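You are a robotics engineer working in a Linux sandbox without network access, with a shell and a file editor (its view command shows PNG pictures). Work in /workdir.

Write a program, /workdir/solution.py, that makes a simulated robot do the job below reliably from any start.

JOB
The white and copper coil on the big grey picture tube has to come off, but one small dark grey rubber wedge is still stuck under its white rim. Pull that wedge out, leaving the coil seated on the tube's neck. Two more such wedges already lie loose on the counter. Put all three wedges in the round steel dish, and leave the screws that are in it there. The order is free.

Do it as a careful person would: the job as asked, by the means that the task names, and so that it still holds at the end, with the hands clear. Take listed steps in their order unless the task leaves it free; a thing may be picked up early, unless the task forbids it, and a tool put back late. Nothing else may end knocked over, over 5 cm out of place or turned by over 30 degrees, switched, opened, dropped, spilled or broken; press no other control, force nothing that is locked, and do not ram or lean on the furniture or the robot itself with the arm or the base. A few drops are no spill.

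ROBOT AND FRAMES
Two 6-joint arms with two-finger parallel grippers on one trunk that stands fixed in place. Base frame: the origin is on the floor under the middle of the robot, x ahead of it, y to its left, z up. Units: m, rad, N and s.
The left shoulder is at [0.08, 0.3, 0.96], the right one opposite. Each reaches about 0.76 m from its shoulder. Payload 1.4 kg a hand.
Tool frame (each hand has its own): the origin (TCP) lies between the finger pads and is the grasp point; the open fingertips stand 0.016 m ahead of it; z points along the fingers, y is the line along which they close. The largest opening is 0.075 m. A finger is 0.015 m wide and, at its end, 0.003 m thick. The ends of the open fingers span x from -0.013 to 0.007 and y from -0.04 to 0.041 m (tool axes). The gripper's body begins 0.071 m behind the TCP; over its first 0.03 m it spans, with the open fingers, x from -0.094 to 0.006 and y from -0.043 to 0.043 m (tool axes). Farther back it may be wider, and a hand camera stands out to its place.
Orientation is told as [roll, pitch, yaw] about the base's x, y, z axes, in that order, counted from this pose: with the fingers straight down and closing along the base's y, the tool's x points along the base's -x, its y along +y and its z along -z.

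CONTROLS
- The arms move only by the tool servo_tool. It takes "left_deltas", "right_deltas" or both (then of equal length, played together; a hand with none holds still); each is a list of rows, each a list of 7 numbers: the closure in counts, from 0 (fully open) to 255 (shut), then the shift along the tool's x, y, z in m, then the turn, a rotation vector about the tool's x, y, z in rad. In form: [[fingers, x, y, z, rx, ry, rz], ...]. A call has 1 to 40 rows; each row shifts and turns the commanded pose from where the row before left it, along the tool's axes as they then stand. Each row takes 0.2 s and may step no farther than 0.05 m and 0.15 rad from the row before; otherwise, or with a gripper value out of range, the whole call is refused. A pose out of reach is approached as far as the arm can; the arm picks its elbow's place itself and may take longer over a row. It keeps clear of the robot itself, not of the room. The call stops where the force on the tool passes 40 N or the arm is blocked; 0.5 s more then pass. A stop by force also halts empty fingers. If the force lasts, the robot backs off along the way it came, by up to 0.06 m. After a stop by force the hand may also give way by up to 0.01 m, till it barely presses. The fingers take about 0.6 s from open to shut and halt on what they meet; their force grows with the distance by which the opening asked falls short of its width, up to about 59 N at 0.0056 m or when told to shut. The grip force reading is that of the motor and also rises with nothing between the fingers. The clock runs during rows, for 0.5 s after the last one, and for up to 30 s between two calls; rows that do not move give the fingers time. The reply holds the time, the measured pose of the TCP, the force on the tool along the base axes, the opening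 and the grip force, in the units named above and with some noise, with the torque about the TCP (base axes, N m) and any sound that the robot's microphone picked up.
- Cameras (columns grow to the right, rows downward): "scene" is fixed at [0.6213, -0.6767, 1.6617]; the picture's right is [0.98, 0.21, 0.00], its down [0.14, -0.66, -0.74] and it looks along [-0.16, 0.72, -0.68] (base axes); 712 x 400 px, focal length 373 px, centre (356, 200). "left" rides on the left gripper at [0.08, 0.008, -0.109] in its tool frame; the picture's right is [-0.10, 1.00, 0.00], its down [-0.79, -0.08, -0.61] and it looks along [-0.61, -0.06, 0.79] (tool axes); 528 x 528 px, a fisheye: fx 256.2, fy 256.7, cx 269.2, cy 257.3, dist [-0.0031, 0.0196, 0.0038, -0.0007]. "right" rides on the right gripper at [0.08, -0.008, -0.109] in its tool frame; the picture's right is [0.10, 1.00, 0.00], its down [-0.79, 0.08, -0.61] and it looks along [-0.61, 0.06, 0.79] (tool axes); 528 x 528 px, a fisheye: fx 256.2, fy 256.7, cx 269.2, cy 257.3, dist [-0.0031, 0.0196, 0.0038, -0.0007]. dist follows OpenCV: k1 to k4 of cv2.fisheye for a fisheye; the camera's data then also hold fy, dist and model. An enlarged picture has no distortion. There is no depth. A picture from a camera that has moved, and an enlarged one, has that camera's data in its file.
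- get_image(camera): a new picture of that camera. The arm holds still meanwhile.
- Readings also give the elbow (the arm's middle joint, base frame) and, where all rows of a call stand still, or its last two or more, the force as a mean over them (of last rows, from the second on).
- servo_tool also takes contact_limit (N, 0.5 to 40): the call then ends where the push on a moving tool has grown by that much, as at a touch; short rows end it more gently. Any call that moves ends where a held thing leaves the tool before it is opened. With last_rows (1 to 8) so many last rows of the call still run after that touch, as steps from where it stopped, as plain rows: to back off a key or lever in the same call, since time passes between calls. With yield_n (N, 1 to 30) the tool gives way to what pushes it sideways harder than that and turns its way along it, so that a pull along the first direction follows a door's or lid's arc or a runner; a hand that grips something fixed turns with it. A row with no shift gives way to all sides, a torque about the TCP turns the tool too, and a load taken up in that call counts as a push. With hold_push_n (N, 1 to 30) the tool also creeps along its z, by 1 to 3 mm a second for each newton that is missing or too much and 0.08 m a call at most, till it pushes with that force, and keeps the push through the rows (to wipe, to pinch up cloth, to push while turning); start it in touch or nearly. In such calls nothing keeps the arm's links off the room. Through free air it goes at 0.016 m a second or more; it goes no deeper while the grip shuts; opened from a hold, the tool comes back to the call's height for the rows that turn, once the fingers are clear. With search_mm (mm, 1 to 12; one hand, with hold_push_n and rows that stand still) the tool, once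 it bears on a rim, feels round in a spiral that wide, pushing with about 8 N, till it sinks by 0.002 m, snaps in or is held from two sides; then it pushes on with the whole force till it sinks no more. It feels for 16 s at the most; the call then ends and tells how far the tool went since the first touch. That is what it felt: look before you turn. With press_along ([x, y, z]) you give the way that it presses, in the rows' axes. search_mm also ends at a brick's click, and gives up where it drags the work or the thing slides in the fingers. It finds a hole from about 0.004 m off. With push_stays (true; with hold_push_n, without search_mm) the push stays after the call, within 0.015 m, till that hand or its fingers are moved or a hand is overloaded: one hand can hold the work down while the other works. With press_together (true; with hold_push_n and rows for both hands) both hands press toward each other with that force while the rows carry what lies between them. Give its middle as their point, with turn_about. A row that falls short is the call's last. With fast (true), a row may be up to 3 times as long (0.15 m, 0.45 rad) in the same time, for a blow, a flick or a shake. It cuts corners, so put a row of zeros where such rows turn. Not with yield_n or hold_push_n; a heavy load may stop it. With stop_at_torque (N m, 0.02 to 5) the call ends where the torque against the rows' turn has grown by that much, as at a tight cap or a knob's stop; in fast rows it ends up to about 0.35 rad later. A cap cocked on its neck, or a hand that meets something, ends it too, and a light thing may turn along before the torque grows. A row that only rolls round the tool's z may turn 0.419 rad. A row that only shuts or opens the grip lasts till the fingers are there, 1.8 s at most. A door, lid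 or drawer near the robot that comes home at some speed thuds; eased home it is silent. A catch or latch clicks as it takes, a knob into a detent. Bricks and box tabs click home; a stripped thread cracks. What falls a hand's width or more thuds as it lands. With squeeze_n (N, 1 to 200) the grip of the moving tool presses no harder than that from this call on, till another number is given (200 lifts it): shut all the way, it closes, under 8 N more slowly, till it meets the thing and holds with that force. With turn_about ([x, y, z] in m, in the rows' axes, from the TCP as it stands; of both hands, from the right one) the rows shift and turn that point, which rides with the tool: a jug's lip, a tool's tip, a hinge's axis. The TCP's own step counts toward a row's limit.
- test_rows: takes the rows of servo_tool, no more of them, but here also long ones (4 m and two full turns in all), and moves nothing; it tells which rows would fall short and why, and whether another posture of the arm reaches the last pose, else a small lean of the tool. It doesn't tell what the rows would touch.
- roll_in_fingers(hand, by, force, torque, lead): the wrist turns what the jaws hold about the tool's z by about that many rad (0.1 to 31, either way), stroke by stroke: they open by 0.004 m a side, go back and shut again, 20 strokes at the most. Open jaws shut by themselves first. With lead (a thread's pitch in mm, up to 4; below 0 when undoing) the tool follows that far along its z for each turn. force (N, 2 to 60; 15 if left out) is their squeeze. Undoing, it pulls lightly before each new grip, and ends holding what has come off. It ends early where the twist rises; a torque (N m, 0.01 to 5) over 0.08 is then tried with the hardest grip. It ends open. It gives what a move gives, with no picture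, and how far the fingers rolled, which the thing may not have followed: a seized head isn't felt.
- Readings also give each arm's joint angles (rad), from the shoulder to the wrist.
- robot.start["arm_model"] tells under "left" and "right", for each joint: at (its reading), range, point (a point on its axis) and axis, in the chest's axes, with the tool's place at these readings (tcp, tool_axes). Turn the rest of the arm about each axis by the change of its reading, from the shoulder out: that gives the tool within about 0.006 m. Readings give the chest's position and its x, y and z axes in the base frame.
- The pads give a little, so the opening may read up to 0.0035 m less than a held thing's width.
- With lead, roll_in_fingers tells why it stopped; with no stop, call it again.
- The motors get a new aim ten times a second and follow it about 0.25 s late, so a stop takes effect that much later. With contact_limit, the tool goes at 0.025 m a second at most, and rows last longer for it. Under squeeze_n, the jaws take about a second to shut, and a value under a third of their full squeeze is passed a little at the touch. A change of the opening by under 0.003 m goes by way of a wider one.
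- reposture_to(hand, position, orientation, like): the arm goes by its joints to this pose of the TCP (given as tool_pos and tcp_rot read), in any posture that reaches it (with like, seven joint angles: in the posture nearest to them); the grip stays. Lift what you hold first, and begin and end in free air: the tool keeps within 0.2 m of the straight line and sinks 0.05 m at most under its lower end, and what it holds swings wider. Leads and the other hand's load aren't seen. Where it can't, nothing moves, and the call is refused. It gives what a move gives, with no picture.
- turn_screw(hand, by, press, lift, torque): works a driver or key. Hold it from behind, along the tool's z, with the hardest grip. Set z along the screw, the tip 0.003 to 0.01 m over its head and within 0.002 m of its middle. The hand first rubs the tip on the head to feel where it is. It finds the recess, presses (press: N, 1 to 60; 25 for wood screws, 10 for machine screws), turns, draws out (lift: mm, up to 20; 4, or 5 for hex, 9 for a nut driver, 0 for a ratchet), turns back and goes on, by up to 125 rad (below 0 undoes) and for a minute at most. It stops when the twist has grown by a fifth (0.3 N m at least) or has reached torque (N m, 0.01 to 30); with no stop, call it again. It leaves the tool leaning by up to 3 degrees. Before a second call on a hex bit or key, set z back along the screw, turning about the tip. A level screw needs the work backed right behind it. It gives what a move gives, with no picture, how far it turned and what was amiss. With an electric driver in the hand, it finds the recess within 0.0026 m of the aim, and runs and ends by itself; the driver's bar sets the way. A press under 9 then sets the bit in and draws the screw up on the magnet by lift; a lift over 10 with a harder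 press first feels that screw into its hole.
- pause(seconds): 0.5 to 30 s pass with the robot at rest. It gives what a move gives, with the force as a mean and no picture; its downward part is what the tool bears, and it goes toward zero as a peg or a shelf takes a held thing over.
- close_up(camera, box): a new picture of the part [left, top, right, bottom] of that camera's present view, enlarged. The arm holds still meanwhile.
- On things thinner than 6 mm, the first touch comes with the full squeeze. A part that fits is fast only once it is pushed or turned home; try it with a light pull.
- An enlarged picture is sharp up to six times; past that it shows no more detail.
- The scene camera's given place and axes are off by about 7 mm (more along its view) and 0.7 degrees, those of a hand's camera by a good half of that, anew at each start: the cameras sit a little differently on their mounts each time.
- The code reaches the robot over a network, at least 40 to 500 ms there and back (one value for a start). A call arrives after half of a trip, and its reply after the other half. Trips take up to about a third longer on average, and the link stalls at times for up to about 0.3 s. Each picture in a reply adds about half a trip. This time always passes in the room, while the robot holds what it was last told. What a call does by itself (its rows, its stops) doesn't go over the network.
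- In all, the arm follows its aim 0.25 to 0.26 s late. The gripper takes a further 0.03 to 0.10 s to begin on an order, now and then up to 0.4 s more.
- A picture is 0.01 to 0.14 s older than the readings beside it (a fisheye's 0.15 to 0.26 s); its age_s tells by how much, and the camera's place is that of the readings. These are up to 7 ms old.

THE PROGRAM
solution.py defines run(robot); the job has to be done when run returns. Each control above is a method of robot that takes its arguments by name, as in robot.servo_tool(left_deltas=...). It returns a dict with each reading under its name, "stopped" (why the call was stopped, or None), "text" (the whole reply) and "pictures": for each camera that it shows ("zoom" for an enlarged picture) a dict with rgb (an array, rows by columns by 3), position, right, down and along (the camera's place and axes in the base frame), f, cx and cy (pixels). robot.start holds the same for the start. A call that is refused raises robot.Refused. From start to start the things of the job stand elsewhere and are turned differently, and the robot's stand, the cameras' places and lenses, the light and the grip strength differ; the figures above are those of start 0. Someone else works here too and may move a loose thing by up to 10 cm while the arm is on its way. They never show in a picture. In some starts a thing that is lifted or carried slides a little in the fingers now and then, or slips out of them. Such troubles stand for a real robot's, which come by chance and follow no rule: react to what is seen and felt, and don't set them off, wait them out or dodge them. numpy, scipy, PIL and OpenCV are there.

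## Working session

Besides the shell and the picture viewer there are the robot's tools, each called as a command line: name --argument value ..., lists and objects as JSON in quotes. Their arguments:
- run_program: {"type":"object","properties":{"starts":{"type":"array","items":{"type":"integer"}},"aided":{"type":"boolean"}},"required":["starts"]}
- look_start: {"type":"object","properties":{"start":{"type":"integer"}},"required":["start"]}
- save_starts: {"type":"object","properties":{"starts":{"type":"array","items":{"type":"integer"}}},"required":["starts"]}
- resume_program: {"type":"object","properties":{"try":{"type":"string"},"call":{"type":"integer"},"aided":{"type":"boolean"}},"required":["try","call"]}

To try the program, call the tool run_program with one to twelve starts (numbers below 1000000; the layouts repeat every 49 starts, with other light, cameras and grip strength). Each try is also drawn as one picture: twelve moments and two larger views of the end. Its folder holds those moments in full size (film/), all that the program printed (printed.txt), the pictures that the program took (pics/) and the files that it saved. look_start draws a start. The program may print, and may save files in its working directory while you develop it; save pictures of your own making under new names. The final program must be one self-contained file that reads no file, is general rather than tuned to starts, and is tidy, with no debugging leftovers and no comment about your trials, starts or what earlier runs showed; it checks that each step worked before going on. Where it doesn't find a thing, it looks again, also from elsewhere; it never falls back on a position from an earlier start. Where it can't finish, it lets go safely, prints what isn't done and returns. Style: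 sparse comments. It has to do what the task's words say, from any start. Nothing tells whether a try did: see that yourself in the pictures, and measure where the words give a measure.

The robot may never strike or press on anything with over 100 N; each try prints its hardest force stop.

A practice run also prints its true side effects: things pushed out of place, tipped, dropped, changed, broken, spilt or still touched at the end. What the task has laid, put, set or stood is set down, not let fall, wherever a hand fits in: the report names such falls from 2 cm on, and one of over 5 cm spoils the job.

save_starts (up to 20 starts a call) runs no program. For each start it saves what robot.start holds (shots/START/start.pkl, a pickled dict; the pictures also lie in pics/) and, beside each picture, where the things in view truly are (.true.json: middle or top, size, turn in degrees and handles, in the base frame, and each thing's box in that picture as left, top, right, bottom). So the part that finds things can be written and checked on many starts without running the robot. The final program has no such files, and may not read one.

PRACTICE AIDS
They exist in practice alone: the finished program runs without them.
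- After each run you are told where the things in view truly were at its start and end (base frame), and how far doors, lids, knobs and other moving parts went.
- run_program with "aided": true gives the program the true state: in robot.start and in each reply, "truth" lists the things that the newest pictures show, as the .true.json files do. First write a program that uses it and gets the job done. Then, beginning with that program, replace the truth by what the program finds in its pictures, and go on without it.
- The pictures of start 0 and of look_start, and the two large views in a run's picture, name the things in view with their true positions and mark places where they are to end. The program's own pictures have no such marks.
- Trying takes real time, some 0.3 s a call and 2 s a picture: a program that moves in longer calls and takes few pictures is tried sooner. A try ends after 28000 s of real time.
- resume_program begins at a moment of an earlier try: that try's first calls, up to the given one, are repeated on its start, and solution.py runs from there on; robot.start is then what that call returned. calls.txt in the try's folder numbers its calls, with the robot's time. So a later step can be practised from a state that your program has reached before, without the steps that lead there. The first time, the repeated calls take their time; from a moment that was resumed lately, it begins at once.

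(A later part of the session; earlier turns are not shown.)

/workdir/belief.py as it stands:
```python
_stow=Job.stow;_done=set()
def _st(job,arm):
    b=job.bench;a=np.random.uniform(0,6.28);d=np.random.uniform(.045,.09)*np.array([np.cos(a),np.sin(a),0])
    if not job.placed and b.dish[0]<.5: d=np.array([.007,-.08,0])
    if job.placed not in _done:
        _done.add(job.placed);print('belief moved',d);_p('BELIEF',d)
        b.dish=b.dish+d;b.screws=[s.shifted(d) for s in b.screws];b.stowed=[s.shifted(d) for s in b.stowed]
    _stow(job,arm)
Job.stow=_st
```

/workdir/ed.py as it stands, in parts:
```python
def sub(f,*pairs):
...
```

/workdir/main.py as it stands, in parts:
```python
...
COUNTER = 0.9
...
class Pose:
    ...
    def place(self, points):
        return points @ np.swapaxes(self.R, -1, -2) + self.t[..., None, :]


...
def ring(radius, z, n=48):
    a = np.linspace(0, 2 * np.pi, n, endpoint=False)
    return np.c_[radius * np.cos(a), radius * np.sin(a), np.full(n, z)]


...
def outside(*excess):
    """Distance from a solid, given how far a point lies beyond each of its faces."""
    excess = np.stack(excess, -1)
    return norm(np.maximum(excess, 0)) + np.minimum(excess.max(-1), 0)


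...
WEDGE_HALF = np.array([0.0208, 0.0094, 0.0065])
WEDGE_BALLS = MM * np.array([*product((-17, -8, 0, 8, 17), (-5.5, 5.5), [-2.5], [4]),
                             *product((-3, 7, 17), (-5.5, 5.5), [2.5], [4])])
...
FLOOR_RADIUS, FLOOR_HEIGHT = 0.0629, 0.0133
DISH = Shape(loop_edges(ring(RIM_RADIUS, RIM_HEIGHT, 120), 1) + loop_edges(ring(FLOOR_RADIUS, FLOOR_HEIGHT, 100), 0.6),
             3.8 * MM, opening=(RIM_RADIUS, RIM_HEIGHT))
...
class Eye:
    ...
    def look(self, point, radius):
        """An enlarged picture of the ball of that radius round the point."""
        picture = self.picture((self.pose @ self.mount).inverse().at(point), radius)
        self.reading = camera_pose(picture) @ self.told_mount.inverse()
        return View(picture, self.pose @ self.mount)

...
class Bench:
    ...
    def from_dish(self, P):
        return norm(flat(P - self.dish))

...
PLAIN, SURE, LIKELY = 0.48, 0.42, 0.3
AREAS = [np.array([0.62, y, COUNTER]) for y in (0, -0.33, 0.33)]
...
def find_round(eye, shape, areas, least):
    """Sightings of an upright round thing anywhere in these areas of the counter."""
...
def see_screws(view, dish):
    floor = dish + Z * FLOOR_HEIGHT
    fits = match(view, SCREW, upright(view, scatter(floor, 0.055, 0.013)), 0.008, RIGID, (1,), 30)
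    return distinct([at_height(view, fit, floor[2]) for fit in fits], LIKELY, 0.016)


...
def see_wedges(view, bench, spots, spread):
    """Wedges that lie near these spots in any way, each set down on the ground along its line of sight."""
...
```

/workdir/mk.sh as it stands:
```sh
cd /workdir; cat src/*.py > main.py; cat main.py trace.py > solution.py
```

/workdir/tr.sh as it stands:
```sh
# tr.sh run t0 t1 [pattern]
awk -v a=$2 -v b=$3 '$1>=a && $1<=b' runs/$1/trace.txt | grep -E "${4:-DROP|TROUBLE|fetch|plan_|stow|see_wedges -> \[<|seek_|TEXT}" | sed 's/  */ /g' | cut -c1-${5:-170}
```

```bash
cd /workdir && cat ed.py && python - <<'E'
from ed import sub
sub('b','''def wedge_shape(covered=-1.0):''','''def from_wedge(wedge, P):
    return outside(*np.moveaxis(abs((P - wedge.t) @ wedge.R) - WEDGE_HALF, -1, 0))


def wedge_shape(covered=-1.0):''')
sub('e','''        for wedge in self.loose + self.stowed:
            if wedge is not but:
                gaps.append(outside(*np.moveaxis(abs((P - wedge.t) @ wedge.R) - WEDGE_HALF, -1, 0)))
''','''        gaps += [from_wedge(wedge, P) for wedge in self.loose + self.stowed if wedge is not but]
''')
sub('g','''        fit = max(fits + elsewhere, key=lambda fit: fit.score)
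    return fit
''','''        fit = max(fits + elsewhere, key=lambda fit: fit.score)
    fit.score *= abs(fit.t[2] - COUNTER) < 0.06
    return fit
''',
'''            if fit.score > least and abs(fit.t[2] - COUNTER) < 0.06:''','''            if fit.score > least:''',
'''def find_tube(eyes):''','''def find_dish(eye, areas):
    """A sighting of the dish, told from other round things by the screws in it."""
    for fit in find_round(eye, DISH, areas, SURE):
        if sum(screw.score for screw in see_screws(eye.look(fit.t, 0.07), fit.t)[:2]) > SURE + LIKELY:
            return fit
    return None


def find_tube(eyes):''',
'''def dark_spots(view, bench, middle):''','''def see_stowed(view, bench):
    """The wedges in the dish; a faint one that touches a clearer one is its image in the shiny floor."""
    stowed = []
    for wedge in see_wedges(view, bench, bench.dish + ring(0.036, 0, 8), 0.02):
        apart = all(from_wedge(other, wedge.place(WEDGE_BALLS[:, :3])).min() > 0.006 for other in stowed)
        if bench.from_dish(wedge.t) < FLOOR_RADIUS and (apart or wedge.score > PLAIN):
            stowed.append(wedge)
    return stowed


def dark_spots(view, bench, middle):''')
sub('h','''            fits = find_round(eye, DISH, AREAS, SURE)
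            fit = next((fit for fit in fits if see_screws(eye.look(fit.t, 0.07), fit.t)), None)
''','''            fit = find_dish(eye, AREAS if bench.dish is None else [bench.dish])
''',
'''        bench.screws = see_screws(view, bench.dish)
        found = see_wedges(view, bench, bench.dish + ring(0.036, 0, 8), 0.02)
        bench.stowed = [wedge for wedge in found if bench.from_dish(wedge.t) < FLOOR_RADIUS]
''','''        bench.screws, bench.stowed = see_screws(view, bench.dish), see_stowed(view, bench)
''')
E
sh mk.sh; cat belief.py >> solution.py; awk 'length>120' main.py; python -c "import main"; diff best4.py main.py | grep -c '^[<>]'
```

```text
def sub(f,*pairs):
    import glob
    f,=glob.glob('/workdir/src/'+f+'*') if len(f)==1 else [f]
    s=open(f).read()
    for a,b in zip(pairs[::2],pairs[1::2]):
        if isinstance(a,tuple):
            i=s.index(a[0]);j=s.index(a[1],i+1) if a[1] else len(s);s=s[:i]+b+s[j:]
        else:
            assert a in s,(f,a);s=s.replace(a,b)
    open(f,'w').write(s)
77
```

run_program --starts '[100,105,106,92]' --aided true

```text
start 100: the program ran to its end; ended at 297 s after 133 calls; force stops 0; side effects: none; picture: runs/029_start100/film.png
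truly, at the start (base frame, m): rubber wedge middle [0.601, 0.219, 1.05], turned -167.0 degrees; steel parts dish middle [0.47, -0.06, 0.921], turned -90.0 degrees; rubber wedge middle [0.563, -0.247, 0.907], turned 171.0 degrees; rubber wedge middle [0.639, -0.201, 0.906], turned 118.0 degrees; enamel mug middle [0.47, -0.455, 0.94], turned -180.0 degrees; tube screw middle [0.47, -0.086, 0.925], turned -90.0 degrees; tube screw middle [0.447, -0.047, 0.925], turned -10.0 degrees; tube screw middle [0.493, -0.047, 0.925], turned -50.0 degrees; water bottle middle [0.59, -0.455, 1.006], turned -90.0 degrees; stove kettle middle [0.495, -0.605, 1.012], turned 180.0 degrees; kettle lid middle [0.478, -0.605, 1.037], turned 180.0 degrees; picture tube middle [0.716, 0.25, 1.066], turned -60.0 degrees; lid middle [0.59, -0.455, 1.11], turned -90.0 degrees; deflection yoke middle [0.69, 0.24, 1.11], turned -60.0 degrees; degaussing lead middle [0.729, 0.301, 1.006]
truly, at the end (base frame, m): rubber wedge middle [0.436, -0.083, 0.921], turned 111.0 degrees; steel parts dish middle [0.47, -0.06, 0.921], turned -90.0 degrees; rubber wedge middle [0.478, -0.018, 0.921], turned -172.0 degrees; rubber wedge middle [0.505, -0.079, 0.92], turned 59.0 degrees; lid middle [0.59, -0.455, 1.11], turned -90.0 degrees; deflection yoke middle [0.69, 0.24, 1.11], turned -60.0 degrees; tube screw middle [0.47, -0.086, 0.925], turned -90.0 degrees; enamel mug middle [0.47, -0.455, 0.94], turned -180.0 degrees; tube screw middle [0.448, -0.047, 0.925], turned -10.0 degrees; water bottle middle [0.59, -0.455, 1.006], turned -90.0 degrees; tube screw middle [0.493, -0.047, 0.925], turned -50.0 degrees; picture tube middle [0.716, 0.25, 1.066], turned -60.0 degrees; kettle lid middle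 [0.478, -0.605, 1.037], turned 180.0 degrees; degaussing lead middle [0.729, 0.301, 1.006]; stove kettle middle [0.495, -0.605, 1.012], turned 180.0 degrees
truly, parts that move: yoke clamp screw turns from 0 (shut) to 1080 (open) degrees: 0 at the start, 0 to 0 on the way, 0 at the end
belief moved [ 0.007 -0.08   0.   ]
belief moved [-0.001 -0.046  0.   ]
belief moved [0.051 0.006 0.   ]
All three wedges are in the dish.
t 296.8 pics 74 cpu 75

start 105: the program ran to its end; ended at 288 s after 130 calls; force stops 0; side effects: none; picture: runs/029_start105/film.png
truly, at the start (base frame, m): rubber wedge middle [0.651, 0.219, 1.05], turned -167.0 degrees; steel parts dish middle [0.52, -0.06, 0.921], turned -90.0 degrees; rubber wedge middle [0.672, -0.131, 0.907], turned 90.0 degrees; rubber wedge middle [0.601, -0.208, 0.906], turned 119.0 degrees; enamel mug middle [0.52, -0.455, 0.94], turned -180.0 degrees; tube screw middle [0.52, -0.086, 0.925], turned -90.0 degrees; tube screw middle [0.497, -0.047, 0.925], turned -10.0 degrees; tube screw middle [0.543, -0.047, 0.925], turned -50.0 degrees; water bottle middle [0.64, -0.455, 1.006], turned -90.0 degrees; stove kettle middle [0.545, -0.605, 1.012], turned 180.0 degrees; kettle lid middle [0.528, -0.605, 1.037], turned 180.0 degrees; picture tube middle [0.766, 0.25, 1.066], turned -60.0 degrees
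truly, at the end (base frame, m): rubber wedge middle [0.49, -0.09, 0.921], turned 112.0 degrees; steel parts dish middle [0.52, -0.061, 0.921], turned -88.0 degrees; rubber wedge middle [0.557, -0.079, 0.921], turned 59.0 degrees; rubber wedge middle [0.527, -0.019, 0.92], turned -176.0 degrees; lid middle [0.64, -0.455, 1.11], turned -90.0 degrees; tube screw middle [0.521, -0.087, 0.925], turned -88.0 degrees; tube screw middle [0.498, -0.049, 0.925], turned -8.0 degrees; enamel mug middle [0.52, -0.455, 0.94], turned -180.0 degrees; deflection yoke middle [0.74, 0.24, 1.11], turned -60.0 degrees; tube screw middle [0.543, -0.047, 0.925], turned -48.0 degrees; water bottle middle [0.64, -0.455, 1.006], turned -90.0 degrees; kettle lid middle [0.528, -0.605, 1.037], turned 180.0 degrees
truly, parts that move: yoke clamp screw turns from 0 (shut) to 1080 (open) degrees: 0 at the start, 0 to 0 on the way, 0 at the end
belief moved [-0.012 -0.088  0.   ]
belief moved [ 0.067 -0.053  0.   ]
belief moved [-0.057  0.001  0.   ]
All three wedges are in the dish.
t 288.2 pics 70 cpu 74

start 106: the program ran to its end; ended at 298 s after 134 calls; force stops 0; side effects: none; picture: runs/029_start106/film.png
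truly, at the start (base frame, m): rubber wedge middle [0.651, 0.169, 1.05], turned -167.0 degrees; steel parts dish middle [0.52, -0.11, 0.921], turned -90.0 degrees; rubber wedge middle [0.56, -0.216, 0.907], turned -15.0 degrees; rubber wedge middle [0.552, -0.305, 0.906], turned 41.0 degrees; tube screw middle [0.52, -0.136, 0.925], turned -90.0 degrees; tube screw middle [0.497, -0.097, 0.925], turned -10.0 degrees; enamel mug middle [0.52, -0.505, 0.94], turned -180.0 degrees; tube screw middle [0.543, -0.097, 0.925], turned -50.0 degrees; water bottle middle [0.64, -0.505, 1.006], turned -90.0 degrees; stove kettle middle [0.545, -0.655, 1.012], turned 180.0 degrees
truly, at the end (base frame, m): rubber wedge middle [0.494, -0.136, 0.921], turned 94.0 degrees; steel parts dish middle [0.52, -0.11, 0.921], turned -90.0 degrees; rubber wedge middle [0.554, -0.131, 0.921], turned 64.0 degrees; rubber wedge middle [0.519, -0.069, 0.92], turned -3.0 degrees; tube screw middle [0.52, -0.136, 0.925], turned -90.0 degrees; tube screw middle [0.498, -0.097, 0.925], turned -10.0 degrees; lid middle [0.64, -0.505, 1.11], turned -90.0 degrees; tube screw middle [0.543, -0.097, 0.925], turned -50.0 degrees; deflection yoke middle [0.74, 0.19, 1.11], turned -60.0 degrees; enamel mug middle [0.52, -0.505, 0.94], turned -180.0 degrees; water bottle middle [0.64, -0.505, 1.006], turned -90.0 degrees; picture tube middle [0.766, 0.2, 1.066], turned -60.0 degrees
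truly, parts that move: yoke clamp screw turns from 0 (shut) to 1080 (open) degrees: 0 at the start, 0 to 0 on the way, 0 at the end
belief moved [-0.017 -0.056  0.   ]
belief moved [-0.015  0.083  0.   ]
belief moved [-0.046 -0.     0.   ]
All three wedges are in the dish.
t 297.9 pics 74 cpu 72

start 92: the program ran to its end; ended at 326 s after 132 calls; force stops 0; side effects: none; picture: runs/029_start92/film.png
truly, at the start (base frame, m): rubber wedge middle [0.651, 0.269, 1.05], turned -167.0 degrees; steel parts dish middle [0.52, -0.01, 0.921], turned -90.0 degrees; rubber wedge middle [0.661, -0.099, 0.907], turned 83.0 degrees; rubber wedge middle [0.675, -0.185, 0.906], turned 108.0 degrees; enamel mug middle [0.52, -0.405, 0.94], turned -180.0 degrees; tube screw middle [0.52, -0.036, 0.925], turned -90.0 degrees; tube screw middle [0.497, 0.003, 0.925], turned -10.0 degrees; stove kettle middle [0.545, -0.555, 1.012], turned 180.0 degrees; water bottle middle [0.64, -0.405, 1.006], turned -90.0 degrees; kettle lid middle [0.528, -0.555, 1.037], turned 180.0 degrees; tube screw middle [0.543, 0.003, 0.925], turned -50.0 degrees; lid middle [0.64, -0.405, 1.11], turned -90.0 degrees; picture tube middle [0.766, 0.3, 1.066], turned -60.0 degrees
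truly, at the end (base frame, m): rubber wedge middle [0.493, -0.042, 0.921], turned 120.0 degrees; steel parts dish middle [0.52, -0.01, 0.921], turned -90.0 degrees; rubber wedge middle [0.556, -0.031, 0.921], turned 59.0 degrees; rubber wedge middle [0.523, 0.032, 0.92], turned -177.0 degrees; lid middle [0.64, -0.405, 1.11], turned -90.0 degrees; enamel mug middle [0.52, -0.405, 0.94], turned -180.0 degrees; water bottle middle [0.64, -0.405, 1.006], turned -90.0 degrees; deflection yoke middle [0.74, 0.29, 1.11], turned -60.0 degrees; tube screw middle [0.52, -0.036, 0.925], turned -90.0 degrees; kettle lid middle [0.528, -0.555, 1.037], turned 180.0 degrees; tube screw middle [0.498, 0.003, 0.925], turned -10.0 degrees; tube screw middle [0.542, 0.003, 0.925], turned -50.0 degrees; stove kettle middle [0.545, -0.555, 1.012], turned 180.0 degrees; picture tube middle [0.766, 0.3, 1.066], turned -60.0 degrees
truly, parts that move: yoke clamp screw turns from 0 (shut) to 1080 (open) degrees: 0 at the start, 0 to 0 on the way, 0 at the end
belief moved [0.068 0.048 0.   ]
belief moved [-0.084  0.016  0.   ]
belief moved [ 0.083 -0.013  0.   ]
All three wedges are in the dish.
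t 325.9 pics 71 cpu 79
```

```bash
cd /workdir && cp main.py best5.py && cat drop.py && sh mk.sh && cat drop.py >> solution.py
```

```text
import random as _rnd
_play=Arm.play;_drops=[0]
def _dplay(arm,poses,rest=0):
    fr=[_sys._getframe(i).f_code.co_name for i in (1,2,3)]
    if arm.held and 'travel' in fr and len(poses)>12 and _drops[0]<_NDROP and (_drops[0]==0)==(arm.name=='left'):
        _drops[0]+=1;k=int(len(poses)*_rnd.uniform(0,.8))
        _play(arm,poses[:k],1);h=arm.held;arm.held=None;_p('DROP',arm.pose.at(PAD));print('test drop at',arm.pose.at(PAD));arm.grip(.035);arm.held=h;arm.grip(0)
    return _play(arm,poses,rest)
Arm.play=_dplay;_NDROP=2;ATTEMPTS=11
```

run_program --starts '[89,97,19,91]' --aided true

```text
start 89: the program ran to its end; ended at 722 s after 392 calls; force stops 0; side effects: wedge was dropped, not set down; rubber wedge was let fall 6 cm into its place; picture: runs/030_start89/film.png
truly, at the start (base frame, m): rubber wedge middle [0.651, 0.169, 1.05], turned -167.0 degrees; steel parts dish middle [0.52, -0.11, 0.921], turned -90.0 degrees; rubber wedge middle [0.591, -0.233, 0.907], turned 92.0 degrees; rubber wedge middle [0.522, -0.288, 0.906], turned 59.0 degrees; tube screw middle [0.52, -0.136, 0.925], turned -90.0 degrees; tube screw middle [0.497, -0.097, 0.925], turned -10.0 degrees; enamel mug middle [0.52, -0.505, 0.94], turned -180.0 degrees; tube screw middle [0.543, -0.097, 0.925], turned -50.0 degrees; water bottle middle [0.64, -0.505, 1.006], turned -90.0 degrees; stove kettle middle [0.545, -0.655, 1.012], turned 180.0 degrees; kettle lid middle [0.528, -0.655, 1.037], turned 180.0 degrees
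truly, at the end (base frame, m): rubber wedge middle [0.492, -0.145, 0.921], turned 128.0 degrees; steel parts dish middle [0.52, -0.11, 0.921], turned -90.0 degrees; rubber wedge middle [0.552, -0.13, 0.921], turned 65.0 degrees; rubber wedge middle [0.537, -0.157, 0.935], turned 160.0 degrees; tube screw middle [0.498, -0.097, 0.925], turned -10.0 degrees; tube screw middle [0.52, -0.136, 0.925], turned -90.0 degrees; tube screw middle [0.543, -0.097, 0.925], turned -50.0 degrees; deflection yoke middle [0.74, 0.19, 1.11], turned -60.0 degrees; picture tube middle [0.766, 0.2, 1.066], turned -60.0 degrees; lid middle [0.64, -0.505, 1.11], turned -90.0 degrees; enamel mug middle [0.52, -0.505, 0.94], turned -180.0 degrees; degaussing lead middle [0.779, 0.251, 1.006]; water bottle middle [0.64, -0.505, 1.006], turned -90.0 degrees
truly, parts that move: yoke clamp screw turns from 0 (shut) to 1080 (open) degrees: 0 at the start, 0 to 0 on the way, -0 at the end
test drop at [0.603 0.067 1.048]
Setback: the wedge is not in the fingers.
test drop at [ 0.536 -0.132  0.998]
Setback: the wedge is not in the fingers.
Setback: a wedge is not in sight.
Setback: a wedge is not in sight.
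Setback: a wedge is not in sight.
Setback: a wedge is not in sight.
Setback: a wedge is not in sight.
Not done: 2 of the 3 wedges were last seen in the dish.
t 721.4 pics 276 cpu 153

start 97: the program ran to its end; ended at 558 s after 535 calls; force stops 0; side effects: wedge on the floor; rubber wedge was let fall 3 cm into its place; picture: runs/030_start97/film.png
truly, at the start (base frame, m): rubber wedge middle [0.601, 0.269, 1.05], turned -167.0 degrees; steel parts dish middle [0.47, -0.01, 0.921], turned -90.0 degrees; rubber wedge middle [0.544, -0.123, 0.907], turned 123.0 degrees; rubber wedge middle [0.595, -0.208, 0.906], turned -57.0 degrees; enamel mug middle [0.47, -0.405, 0.94], turned -180.0 degrees; tube screw middle [0.47, -0.036, 0.925], turned -90.0 degrees; water bottle middle [0.59, -0.405, 1.006], turned -90.0 degrees; tube screw middle [0.447, 0.003, 0.925], turned -10.0 degrees; stove kettle middle [0.495, -0.555, 1.012], turned 180.0 degrees; kettle lid middle [0.478, -0.555, 1.037], turned 180.0 degrees; tube screw middle [0.493, 0.003, 0.925], turned -50.0 degrees; picture tube middle [0.716, 0.3, 1.066], turned -60.0 degrees; deflection yoke middle [0.69, 0.29, 1.11], turned -60.0 degrees; degaussing lead middle [0.729, 0.351, 1.006]
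truly, at the end (base frame, m): steel parts dish middle [0.47, -0.01, 0.921], turned -90.0 degrees; rubber wedge middle [0.474, 0.033, 0.921], turned -173.0 degrees; rubber wedge middle [0.514, -0.037, 0.933], turned -26.0 degrees; lid middle [0.59, -0.405, 1.11], turned -90.0 degrees; kettle lid middle [0.478, -0.555, 1.037], turned 180.0 degrees; enamel mug middle [0.47, -0.405, 0.94], turned -180.0 degrees; water bottle middle [0.59, -0.405, 1.006], turned -90.0 degrees; stove kettle middle [0.495, -0.555, 1.012], turned 180.0 degrees; deflection yoke middle [0.69, 0.29, 1.11], turned -60.0 degrees; picture tube middle [0.716, 0.3, 1.066], turned -60.0 degrees; tube screw middle [0.448, 0.003, 0.925], turned -10.0 degrees; degaussing lead middle [0.729, 0.351, 1.006]; tube screw middle [0.47, -0.036, 0.925], turned -90.0 degrees; tube screw middle [0.493, 0.003, 0.925], turned -50.0 degrees
truly, parts that move: yoke clamp screw turns from 0 (shut) to 1080 (open) degrees: 0 at the start, 0 to 0 on the way, 0 at the end
test drop at [0.578 0.272 1.075]
Setback: the wedge is not in the fingers.
test drop at [ 0.521 -0.015  0.983]
Setback: the wedge is not in the fingers.
Setback: a wedge is not in sight.
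Setback: a wedge is not in sight.
Setback: a wedge is not in sight.
Setback: a wedge is not in sight.
Setback: a wedge is not in sight.
Setback: a wedge is not in sight.
Not done: 1 of the 3 wedges were last seen in the dish.
t 557.5 pics 437 cpu 215

start 19: the program ran to its end; ended at 386 s after 221 calls; force stops 0; side effects: none; picture: runs/030_start19/film.png
truly, at the start (base frame, m): rubber wedge middle [0.651, 0.169, 1.05], turned -167.0 degrees; steel parts dish middle [0.52, -0.11, 0.921], turned -90.0 degrees; rubber wedge middle [0.597, -0.294, 0.907], turned -33.0 degrees; rubber wedge middle [0.521, -0.351, 0.906], turned 40.0 degrees; tube screw middle [0.52, -0.136, 0.925], turned -90.0 degrees; tube screw middle [0.497, -0.097, 0.925], turned -10.0 degrees; enamel mug middle [0.52, -0.505, 0.94], turned -180.0 degrees; tube screw middle [0.543, -0.097, 0.925], turned -50.0 degrees; water bottle middle [0.64, -0.505, 1.006], turned -90.0 degrees; stove kettle middle [0.545, -0.655, 1.012], turned 180.0 degrees; kettle lid middle [0.528, -0.655, 1.037], turned 180.0 degrees
truly, at the end (base frame, m): rubber wedge middle [0.488, -0.13, 0.921], turned 122.0 degrees; steel parts dish middle [0.52, -0.109, 0.921], turned -90.0 degrees; rubber wedge middle [0.52, -0.065, 0.921], turned 6.0 degrees; rubber wedge middle [0.557, -0.132, 0.919], turned 57.0 degrees; lid middle [0.64, -0.505, 1.11], turned -90.0 degrees; enamel mug middle [0.52, -0.505, 0.94], turned -180.0 degrees; tube screw middle [0.52, -0.135, 0.925], turned -90.0 degrees; water bottle middle [0.64, -0.505, 1.006], turned -90.0 degrees; tube screw middle [0.498, -0.096, 0.925], turned -10.0 degrees; kettle lid middle [0.528, -0.655, 1.037], turned 180.0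 degrees; tube screw middle [0.543, -0.096, 0.925], turned -50.0 degrees; deflection yoke middle [0.74, 0.19, 1.11], turned -60.0 degrees; yoke clamp screw middle [0.745, 0.165, 1.159], turned to 0.0 degrees (shut 0.0, open 1080.0); stove kettle middle [0.545, -0.655, 1.012], turned 180.0 degrees
truly, parts that move: yoke clamp screw turns from 0 (shut) to 1080 (open) degrees: 0 at the start, 0 to 0 on the way, 0 at the end
test drop at [0.616 0.16  1.077]
Setback: the wedge is not in the fingers.
test drop at [ 0.568 -0.267  0.973]
Setback: the wedge is not in the fingers.
All three wedges are in the dish.
t 386.3 pics 134 cpu 91

start 91: the program ran to its end; ended at 648 s after 456 calls; force stops 0; side effects: wedge was dropped, not set down; rubber wedge was let fall 9 cm into its place; picture: runs/030_start91/film.png
truly, at the start (base frame, m): rubber wedge middle [0.651, 0.169, 1.05], turned -167.0 degrees; steel parts dish middle [0.52, -0.11, 0.921], turned -90.0 degrees; rubber wedge middle [0.679, -0.268, 0.907], turned 169.0 degrees; rubber wedge middle [0.522, -0.361, 0.906], turned 129.0 degrees; tube screw middle [0.52, -0.136, 0.925], turned -90.0 degrees; tube screw middle [0.497, -0.097, 0.925], turned -10.0 degrees; tube screw middle [0.543, -0.097, 0.925], turned -50.0 degrees; enamel mug middle [0.52, -0.505, 0.94], turned -180.0 degrees; water bottle middle [0.64, -0.505, 1.006], turned -90.0 degrees; stove kettle middle [0.545, -0.655, 1.012], turned 180.0 degrees; kettle lid middle [0.528, -0.655, 1.037], turned 180.0 degrees
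truly, at the end (base frame, m): rubber wedge middle [0.541, -0.041, 0.906], turned 145.0 degrees; steel parts dish middle [0.519, -0.11, 0.921], turned -89.0 degrees; rubber wedge middle [0.525, -0.067, 0.921], turned -175.0 degrees; rubber wedge middle [0.555, -0.129, 0.92], turned -128.0 degrees; tube screw middle [0.52, -0.136, 0.925], turned -89.0 degrees; tube screw middle [0.496, -0.098, 0.925], turned -9.0 degrees; lid middle [0.64, -0.505, 1.11], turned -90.0 degrees; tube screw middle [0.541, -0.097, 0.925], turned -49.0 degrees; deflection yoke middle [0.74, 0.19, 1.11], turned -60.0 degrees; enamel mug middle [0.52, -0.505, 0.94], turned -180.0 degrees; water bottle middle [0.64, -0.505, 1.006], turned -90.0 degrees; picture tube middle [0.766, 0.2, 1.066], turned -60.0 degrees
truly, parts that move: yoke clamp screw turns from 0 (shut) to 1080 (open) degrees: 0 at the start, 0 to 0 on the way, 0 at the end
test drop at [ 0.586 -0.027  1.008]
Setback: the wedge is not in the fingers.
test drop at [ 0.525 -0.334  0.952]
Setback: the wedge is not in the fingers.
Setback: a wedge is not in sight.
Setback: a wedge is not in sight.
Setback: a wedge is not in sight.
Setback: a wedge is not in sight.
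Not done: 2 of the 3 wedges were last seen in the dish.
t 647.6 pics 343 cpu 197
```

```bash
cd /workdir && for f in $(grep -l "not in the fingers" runs/01[0-9]_*/trace.txt runs/02[01269]_*/trace.txt 2>/dev/null); do if ! grep -q DROP $f; then echo == $f; grep -n "not in the fingers" -B7 $f | sed 's/  */ /g' | cut -c1-150 | head -18; fi; done
```

```text
== runs/018_start6/trace.txt
154-215.8 see_again 0.60 offset [ 5. -7. -10.] pad-w [ 3. -1. 63.]
155-215.8 touch_down right <[ 0.703 -0.195 0.917] [160. 45. 170.] 0.00> 0.004
156-218.0 play right pad [ 0.71 -0.198 0.936] [-13. 47. 7.] lag [1. 2. 3.] F [2.4, 0.6, 0.9] gap 42.8
157-218.0 see_again 0.54 offset [ 5. -6. -10.] pad-w [ 1. -1. 29.]
158-220.8 play right pad [ 0.713 -0.196 0.911] [-13. 47. 7.] lag [ -0. 1. -14.] F [-6.0, -2.0, 1.0] gap 42.8
159-220.8 see_again 0.45 offset [ 4. -4. -8.] pad-w [3. 2. 6.]
160-222.2 play right pad [ 0.713 -0.194 0.913] [-13. 47. 7.] lag [ -1. 1. -14.] F [-3.8, -1.7, 2.4] gap 17.4
161:224.2 TROUBLE play the wedge is not in the fingers
```

```bash
cd /workdir && sh tr.sh 030_start91 60 420 "DROP|TROUBLE|fetch|stow |see_wedges -> \[<" 190 | head -50; ls runs/030_start91/film
```

```text
 83.8 stow left
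 91.3 DROP [ 0.586 -0.027 1.008]
 94.2 TROUBLE play the wedge is not in the fingers
130.9 see_wedges -> [<[ 0.527 -0.353 0.907] [130. -0. 0.] 0.53>]
130.9 see_wedges -> [<[ 0.683 -0.256 0.906] [170. -0. 0.] 0.63>]
130.9 fetch <[ 0.527 -0.353 0.907] [130. -0. 0.] 0.53>
162.3 stow right
166.3 DROP [ 0.525 -0.334 0.952]
169.2 TROUBLE play the wedge is not in the fingers
191.6 see_wedges -> [<[ 0.679 -0.257 0.907] [171. -0. 0.] 0.60>]
191.6 see_wedges -> [<[ 0.53 -0.345 0.906] [128. 0. -0.] 0.60>]
191.6 see_wedges -> [<[ 0.506 -0.543 0.907] [ 67. 0. -180.] 0.31>]
191.6 see_wedges -> [<[ 0.53 -0.345 0.906] [128. -0. -0.] 0.60>]
191.6 see_wedges -> [<[ 0.53 -0.345 0.907] [128. 0. -0.] 0.60>]
191.6 fetch <[ 0.679 -0.257 0.907] [171. -0. 0.] 0.60>
227.2 stow right
250.4 see_wedges -> [<[ 0.527 -0.057 0.92 ] [-174. -0. 0.] 0.55>]
261.7 see_wedges -> [<[ 0.53 -0.345 0.906] [128. 0. -0.] 0.60>]
261.7 see_wedges -> [<[ 0.52 -0.538 0.909] [151. -0. -90.] 0.37>]
261.7 see_wedges -> [<[ 0.53 -0.345 0.907] [128. -0. -0.] 0.60>]
261.7 see_wedges -> [<[ 0.53 -0.345 0.906] [128. 0. -0.] 0.60>]
261.7 fetch <[ 0.53 -0.345 0.906] [128. 0. -0.] 0.60>
296.6 stow right
328.1 see_wedges -> [<[ 0.555 -0.12 0.92 ] [-127. 0. 0.] 0.61> <[ 0.526 -0.057 0.92 ] [-173. 0. -0.] 0.51>]
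339.8 see_wedges -> [<[ 0.511 -0.545 0.907] [66. 0. 0.] 0.35>]
339.8 see_wedges -> [<[ 0.562 -0.038 0.907] [118. 0. 180.] 0.53>]
339.8 fetch <[ 0.562 -0.038 0.907] [118. 0. 180.] 0.53>
413.4 see_wedges -> [<[ 0.507 -0.543 0.906] [-112. -0. -180.] 0.33>]
413.4 see_wedges -> [<[0.5 0.307 0.942] [-113. 0. 180.] 0.32>]
00_0s.png
01_29s.png
02_58s.png
03_79s.png
04_118s.png
05_162s.png
06_203s.png
07_262s.png
08_346s.png
09_423s.png
10_524s.png
11_648s.png
```

```bash
cd /workdir; grep -n "TROUBLE" -B9 runs/022_start89/trace.txt | sed 's/  */ /g' | cut -c1-150 | head -24; echo; sh tr.sh 030_start91 339.8 413.3 "plan_|play|see_again|TROUBLE" 170 | head -40
```

```text
142-245.4 see_again 0.60 offset [11. 7. -2.] pad-w [ 3. 1. 24.]
143-249.1 play right pad [ 0.535 -0.281 0.906] [60. 32. -0.] lag [ -1. -1. -11.] F [3.5, -1.2, 7.1] gap 43.1
144-249.1 see_again 0.54 offset [11. 6. -0.] pad-w [ 4. -1. 1.]
145-251.4 play right pad [ 0.533 -0.281 0.907] [60. 33. -0.] lag [ 1. -2. -15.] F [-2.4, 0.3, 5.7] gap 17.4
146-253.7 play right pad [ 0.531 -0.281 0.936] [60. 33. 1.] lag [ 2. -0. 6.] F [-2.9, 0.3, -2.5] gap 17.4
147-253.7 stow right
148-253.7 plan_placing right -> plan(right cost 1.8 pad [ 0.528 -0.068 0.923] [ 3. 30. 3.] open 26 room 7.5 el 1.00 None)
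149-258.2 play right pad [ 0.531 -0.282 0.996] [60. 33. 0.] lag [ 0. 1. -0.] F [-6.1, 2.2, -5.1] gap 17.4
150-263.1 TEXT ['stopped in row 20 (right hand): the held thing left the tool; the commanded pose is now the measured one']
151:263.1 TROUBLE play the right arm was stopped (stopped in row 20 (right hand): the held thing left the tool; the commanded pose is now the measured

339.8 play right pad [ 0.379 -0.329 1.192] [20. 48. 0.] lag [-2. 2. 1.] F [1.1, 1.3, -0.2] gap 75.2
339.8 plan_grasp right -> plan(right cost 17.2 pad [ 0.558 -0.031 0.907] [-36. 43. 2.] open 43 room -4.2 el 0.38 None)
339.8 plan_grasp left -> plan(left cost 14.2 pad [ 0.56 -0.034 0.909] [-47. 36. -6.] open 43 room -3.6 el 0.43 None)
339.8 plan_grasp right -> plan(right cost 26.3 pad [ 0.562 -0.038 0.907] [25. 26. -0.] open 66 room -5.5 el 0.43 None)
339.8 plan_grasp left -> plan(left cost 30.8 pad [ 0.562 -0.038 0.908] [ 8. 45. -2.] open 66 room -1.3 el 0.34 None)
339.8 plan_nudge right -> plan(right cost 17.8 pad [ 0.548 -0.046 0.906] [-33. 20. 8.] open 0 room -5.3 el 0.40 [0.048 0.026 0. ])
339.8 plan_nudge left -> plan(left cost 12.6 pad [ 0.588 -0.054 0.906] [-48. 45. -12.] open 0 room 0.1 el 0.49 [-0.047 0.029 0. ])
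378.8 play left pad [ 0.59 -0.052 0.998] [-49. 52. -10.] lag [-2. -2. -7.] F [6.5, -2.5, 3.3] gap 0.0
380.4 play left pad [ 0.588 -0.053 0.966] [-49. 49. -11.] lag [-1. -1. -5.] F [0.2, 0.7, 0.5] gap 0.0
380.4 see_again 0.65 offset [ 1. 19. -12.] pad-w [-10. 12. -59.]
380.4 plan_grasp left -> plan(left cost 14.6 pad [ 0.56 -0.034 0.909] [-46. 39. -6.] open 43 room -3.7 el 0.40 None)
380.4 plan_grasp left -> plan(left cost 33.0 pad [ 0.563 -0.038 0.908] [ 8. 48. -3.] open 66 room -1.5 el 0.30 None)
380.4 plan_nudge left -> plan(left cost 12.9 pad [ 0.588 -0.053 0.906] [-49. 47. -10.] open 0 room 0.1 el 0.39 [-0.048 0.028 0. ])
390.6 play left pad [ 0.589 -0.051 0.983] [-50. 53. -8.] lag [-0. -2. 8.] F [8.3, -3.8, 2.5] gap 0.0
392.0 play left pad [ 0.588 -0.053 0.971] [-50. 52. -8.] lag [ -0. -0. -10.] F [-14.3, 8.6, -3.3] gap 0.0
392.0 see_again 0.66 offset [ 3. 21. -7.] pad-w [-23. 17. -67.]
396.7 play left pad [ 0.591 -0.054 0.913] [-49. 49. -9.] lag [ -3. 1. -19.] F [3.9, -2.1, 5.1] gap 0.0
401.1 play left pad [ 0.56 -0.033 0.914] [-49. 52. -8.] lag [-19. 8. -20.] F [7.2, -3.0, 1.9] gap 0.0
403.8 play left pad [ 0.559 -0.032 0.958] [-49. 51. -8.] lag [ 0. -1. 11.] F [-2.5, 1.8, -2.2] gap 0.0
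406.0 play left pad [ 0.559 -0.031 0.988] [-49. 52. -8.] lag [ 1. -1. -0.] F [-4.8, 3.6, -2.3] gap 74.8
```

View /workdir/runs/030_start91/film.png

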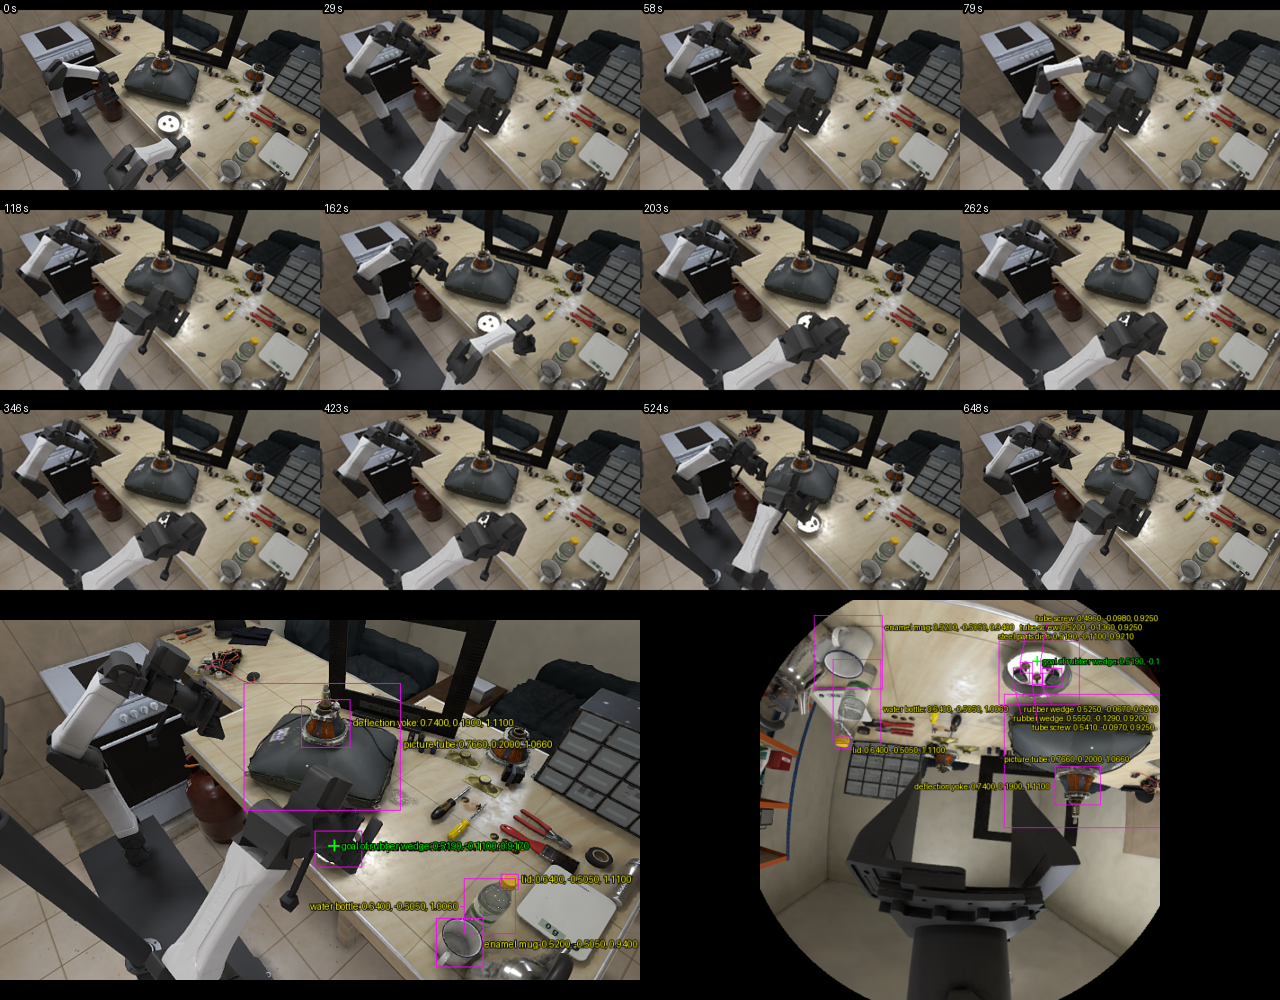

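```bash
cd /workdir && sh mk.sh && cp main.py solution.py && cmp solution.py best5.py && grep -nE "open\(|pickle|truth|print\(|#" solution.py | cut -c1-140; awk 'length>120' solution.py; wc -l solution.py
```

```text
24:# ---------------------------------------------------------------- geometry
123:# ---------------------------------------------------------------- the things' shapes
168:# A wedge's x points to its thick end; its origin is the middle of its box.
177:# It can rest on its underside, its top, either side or its thick end.
237:# The hand as balls (x, y, z, radius) in the tool's frame; a finger's y counts from its inner face.
247:# ---------------------------------------------------------------- pictures
250:# How far a fit may turn about x, y and z, in degrees.
421:# ---------------------------------------------------------------- the arms
426:# Base, shoulder, elbow (from straight), wrist pitch, wrist yaw, roll.
593:# ---------------------------------------------------------------- what stands where
648:# ---------------------------------------------------------------- planning
748:# ---------------------------------------------------------------- finding things
910:# ---------------------------------------------------------------- the job
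914:# Where the left hand waits and looks (x, y, z, yaw, tilt); the right one mirrors it.
928:    # ---- moving
987:    # ---- looking
1101:    # ---- handling
1230:                print("All three wedges are in the dish.")
1233:            print(f"Setback: {trouble}.")
1241:    print(f"Not done: {len(job.bench.stowed)} of the {WEDGES} wedges were last seen in the dish"
1242 solution.py
```

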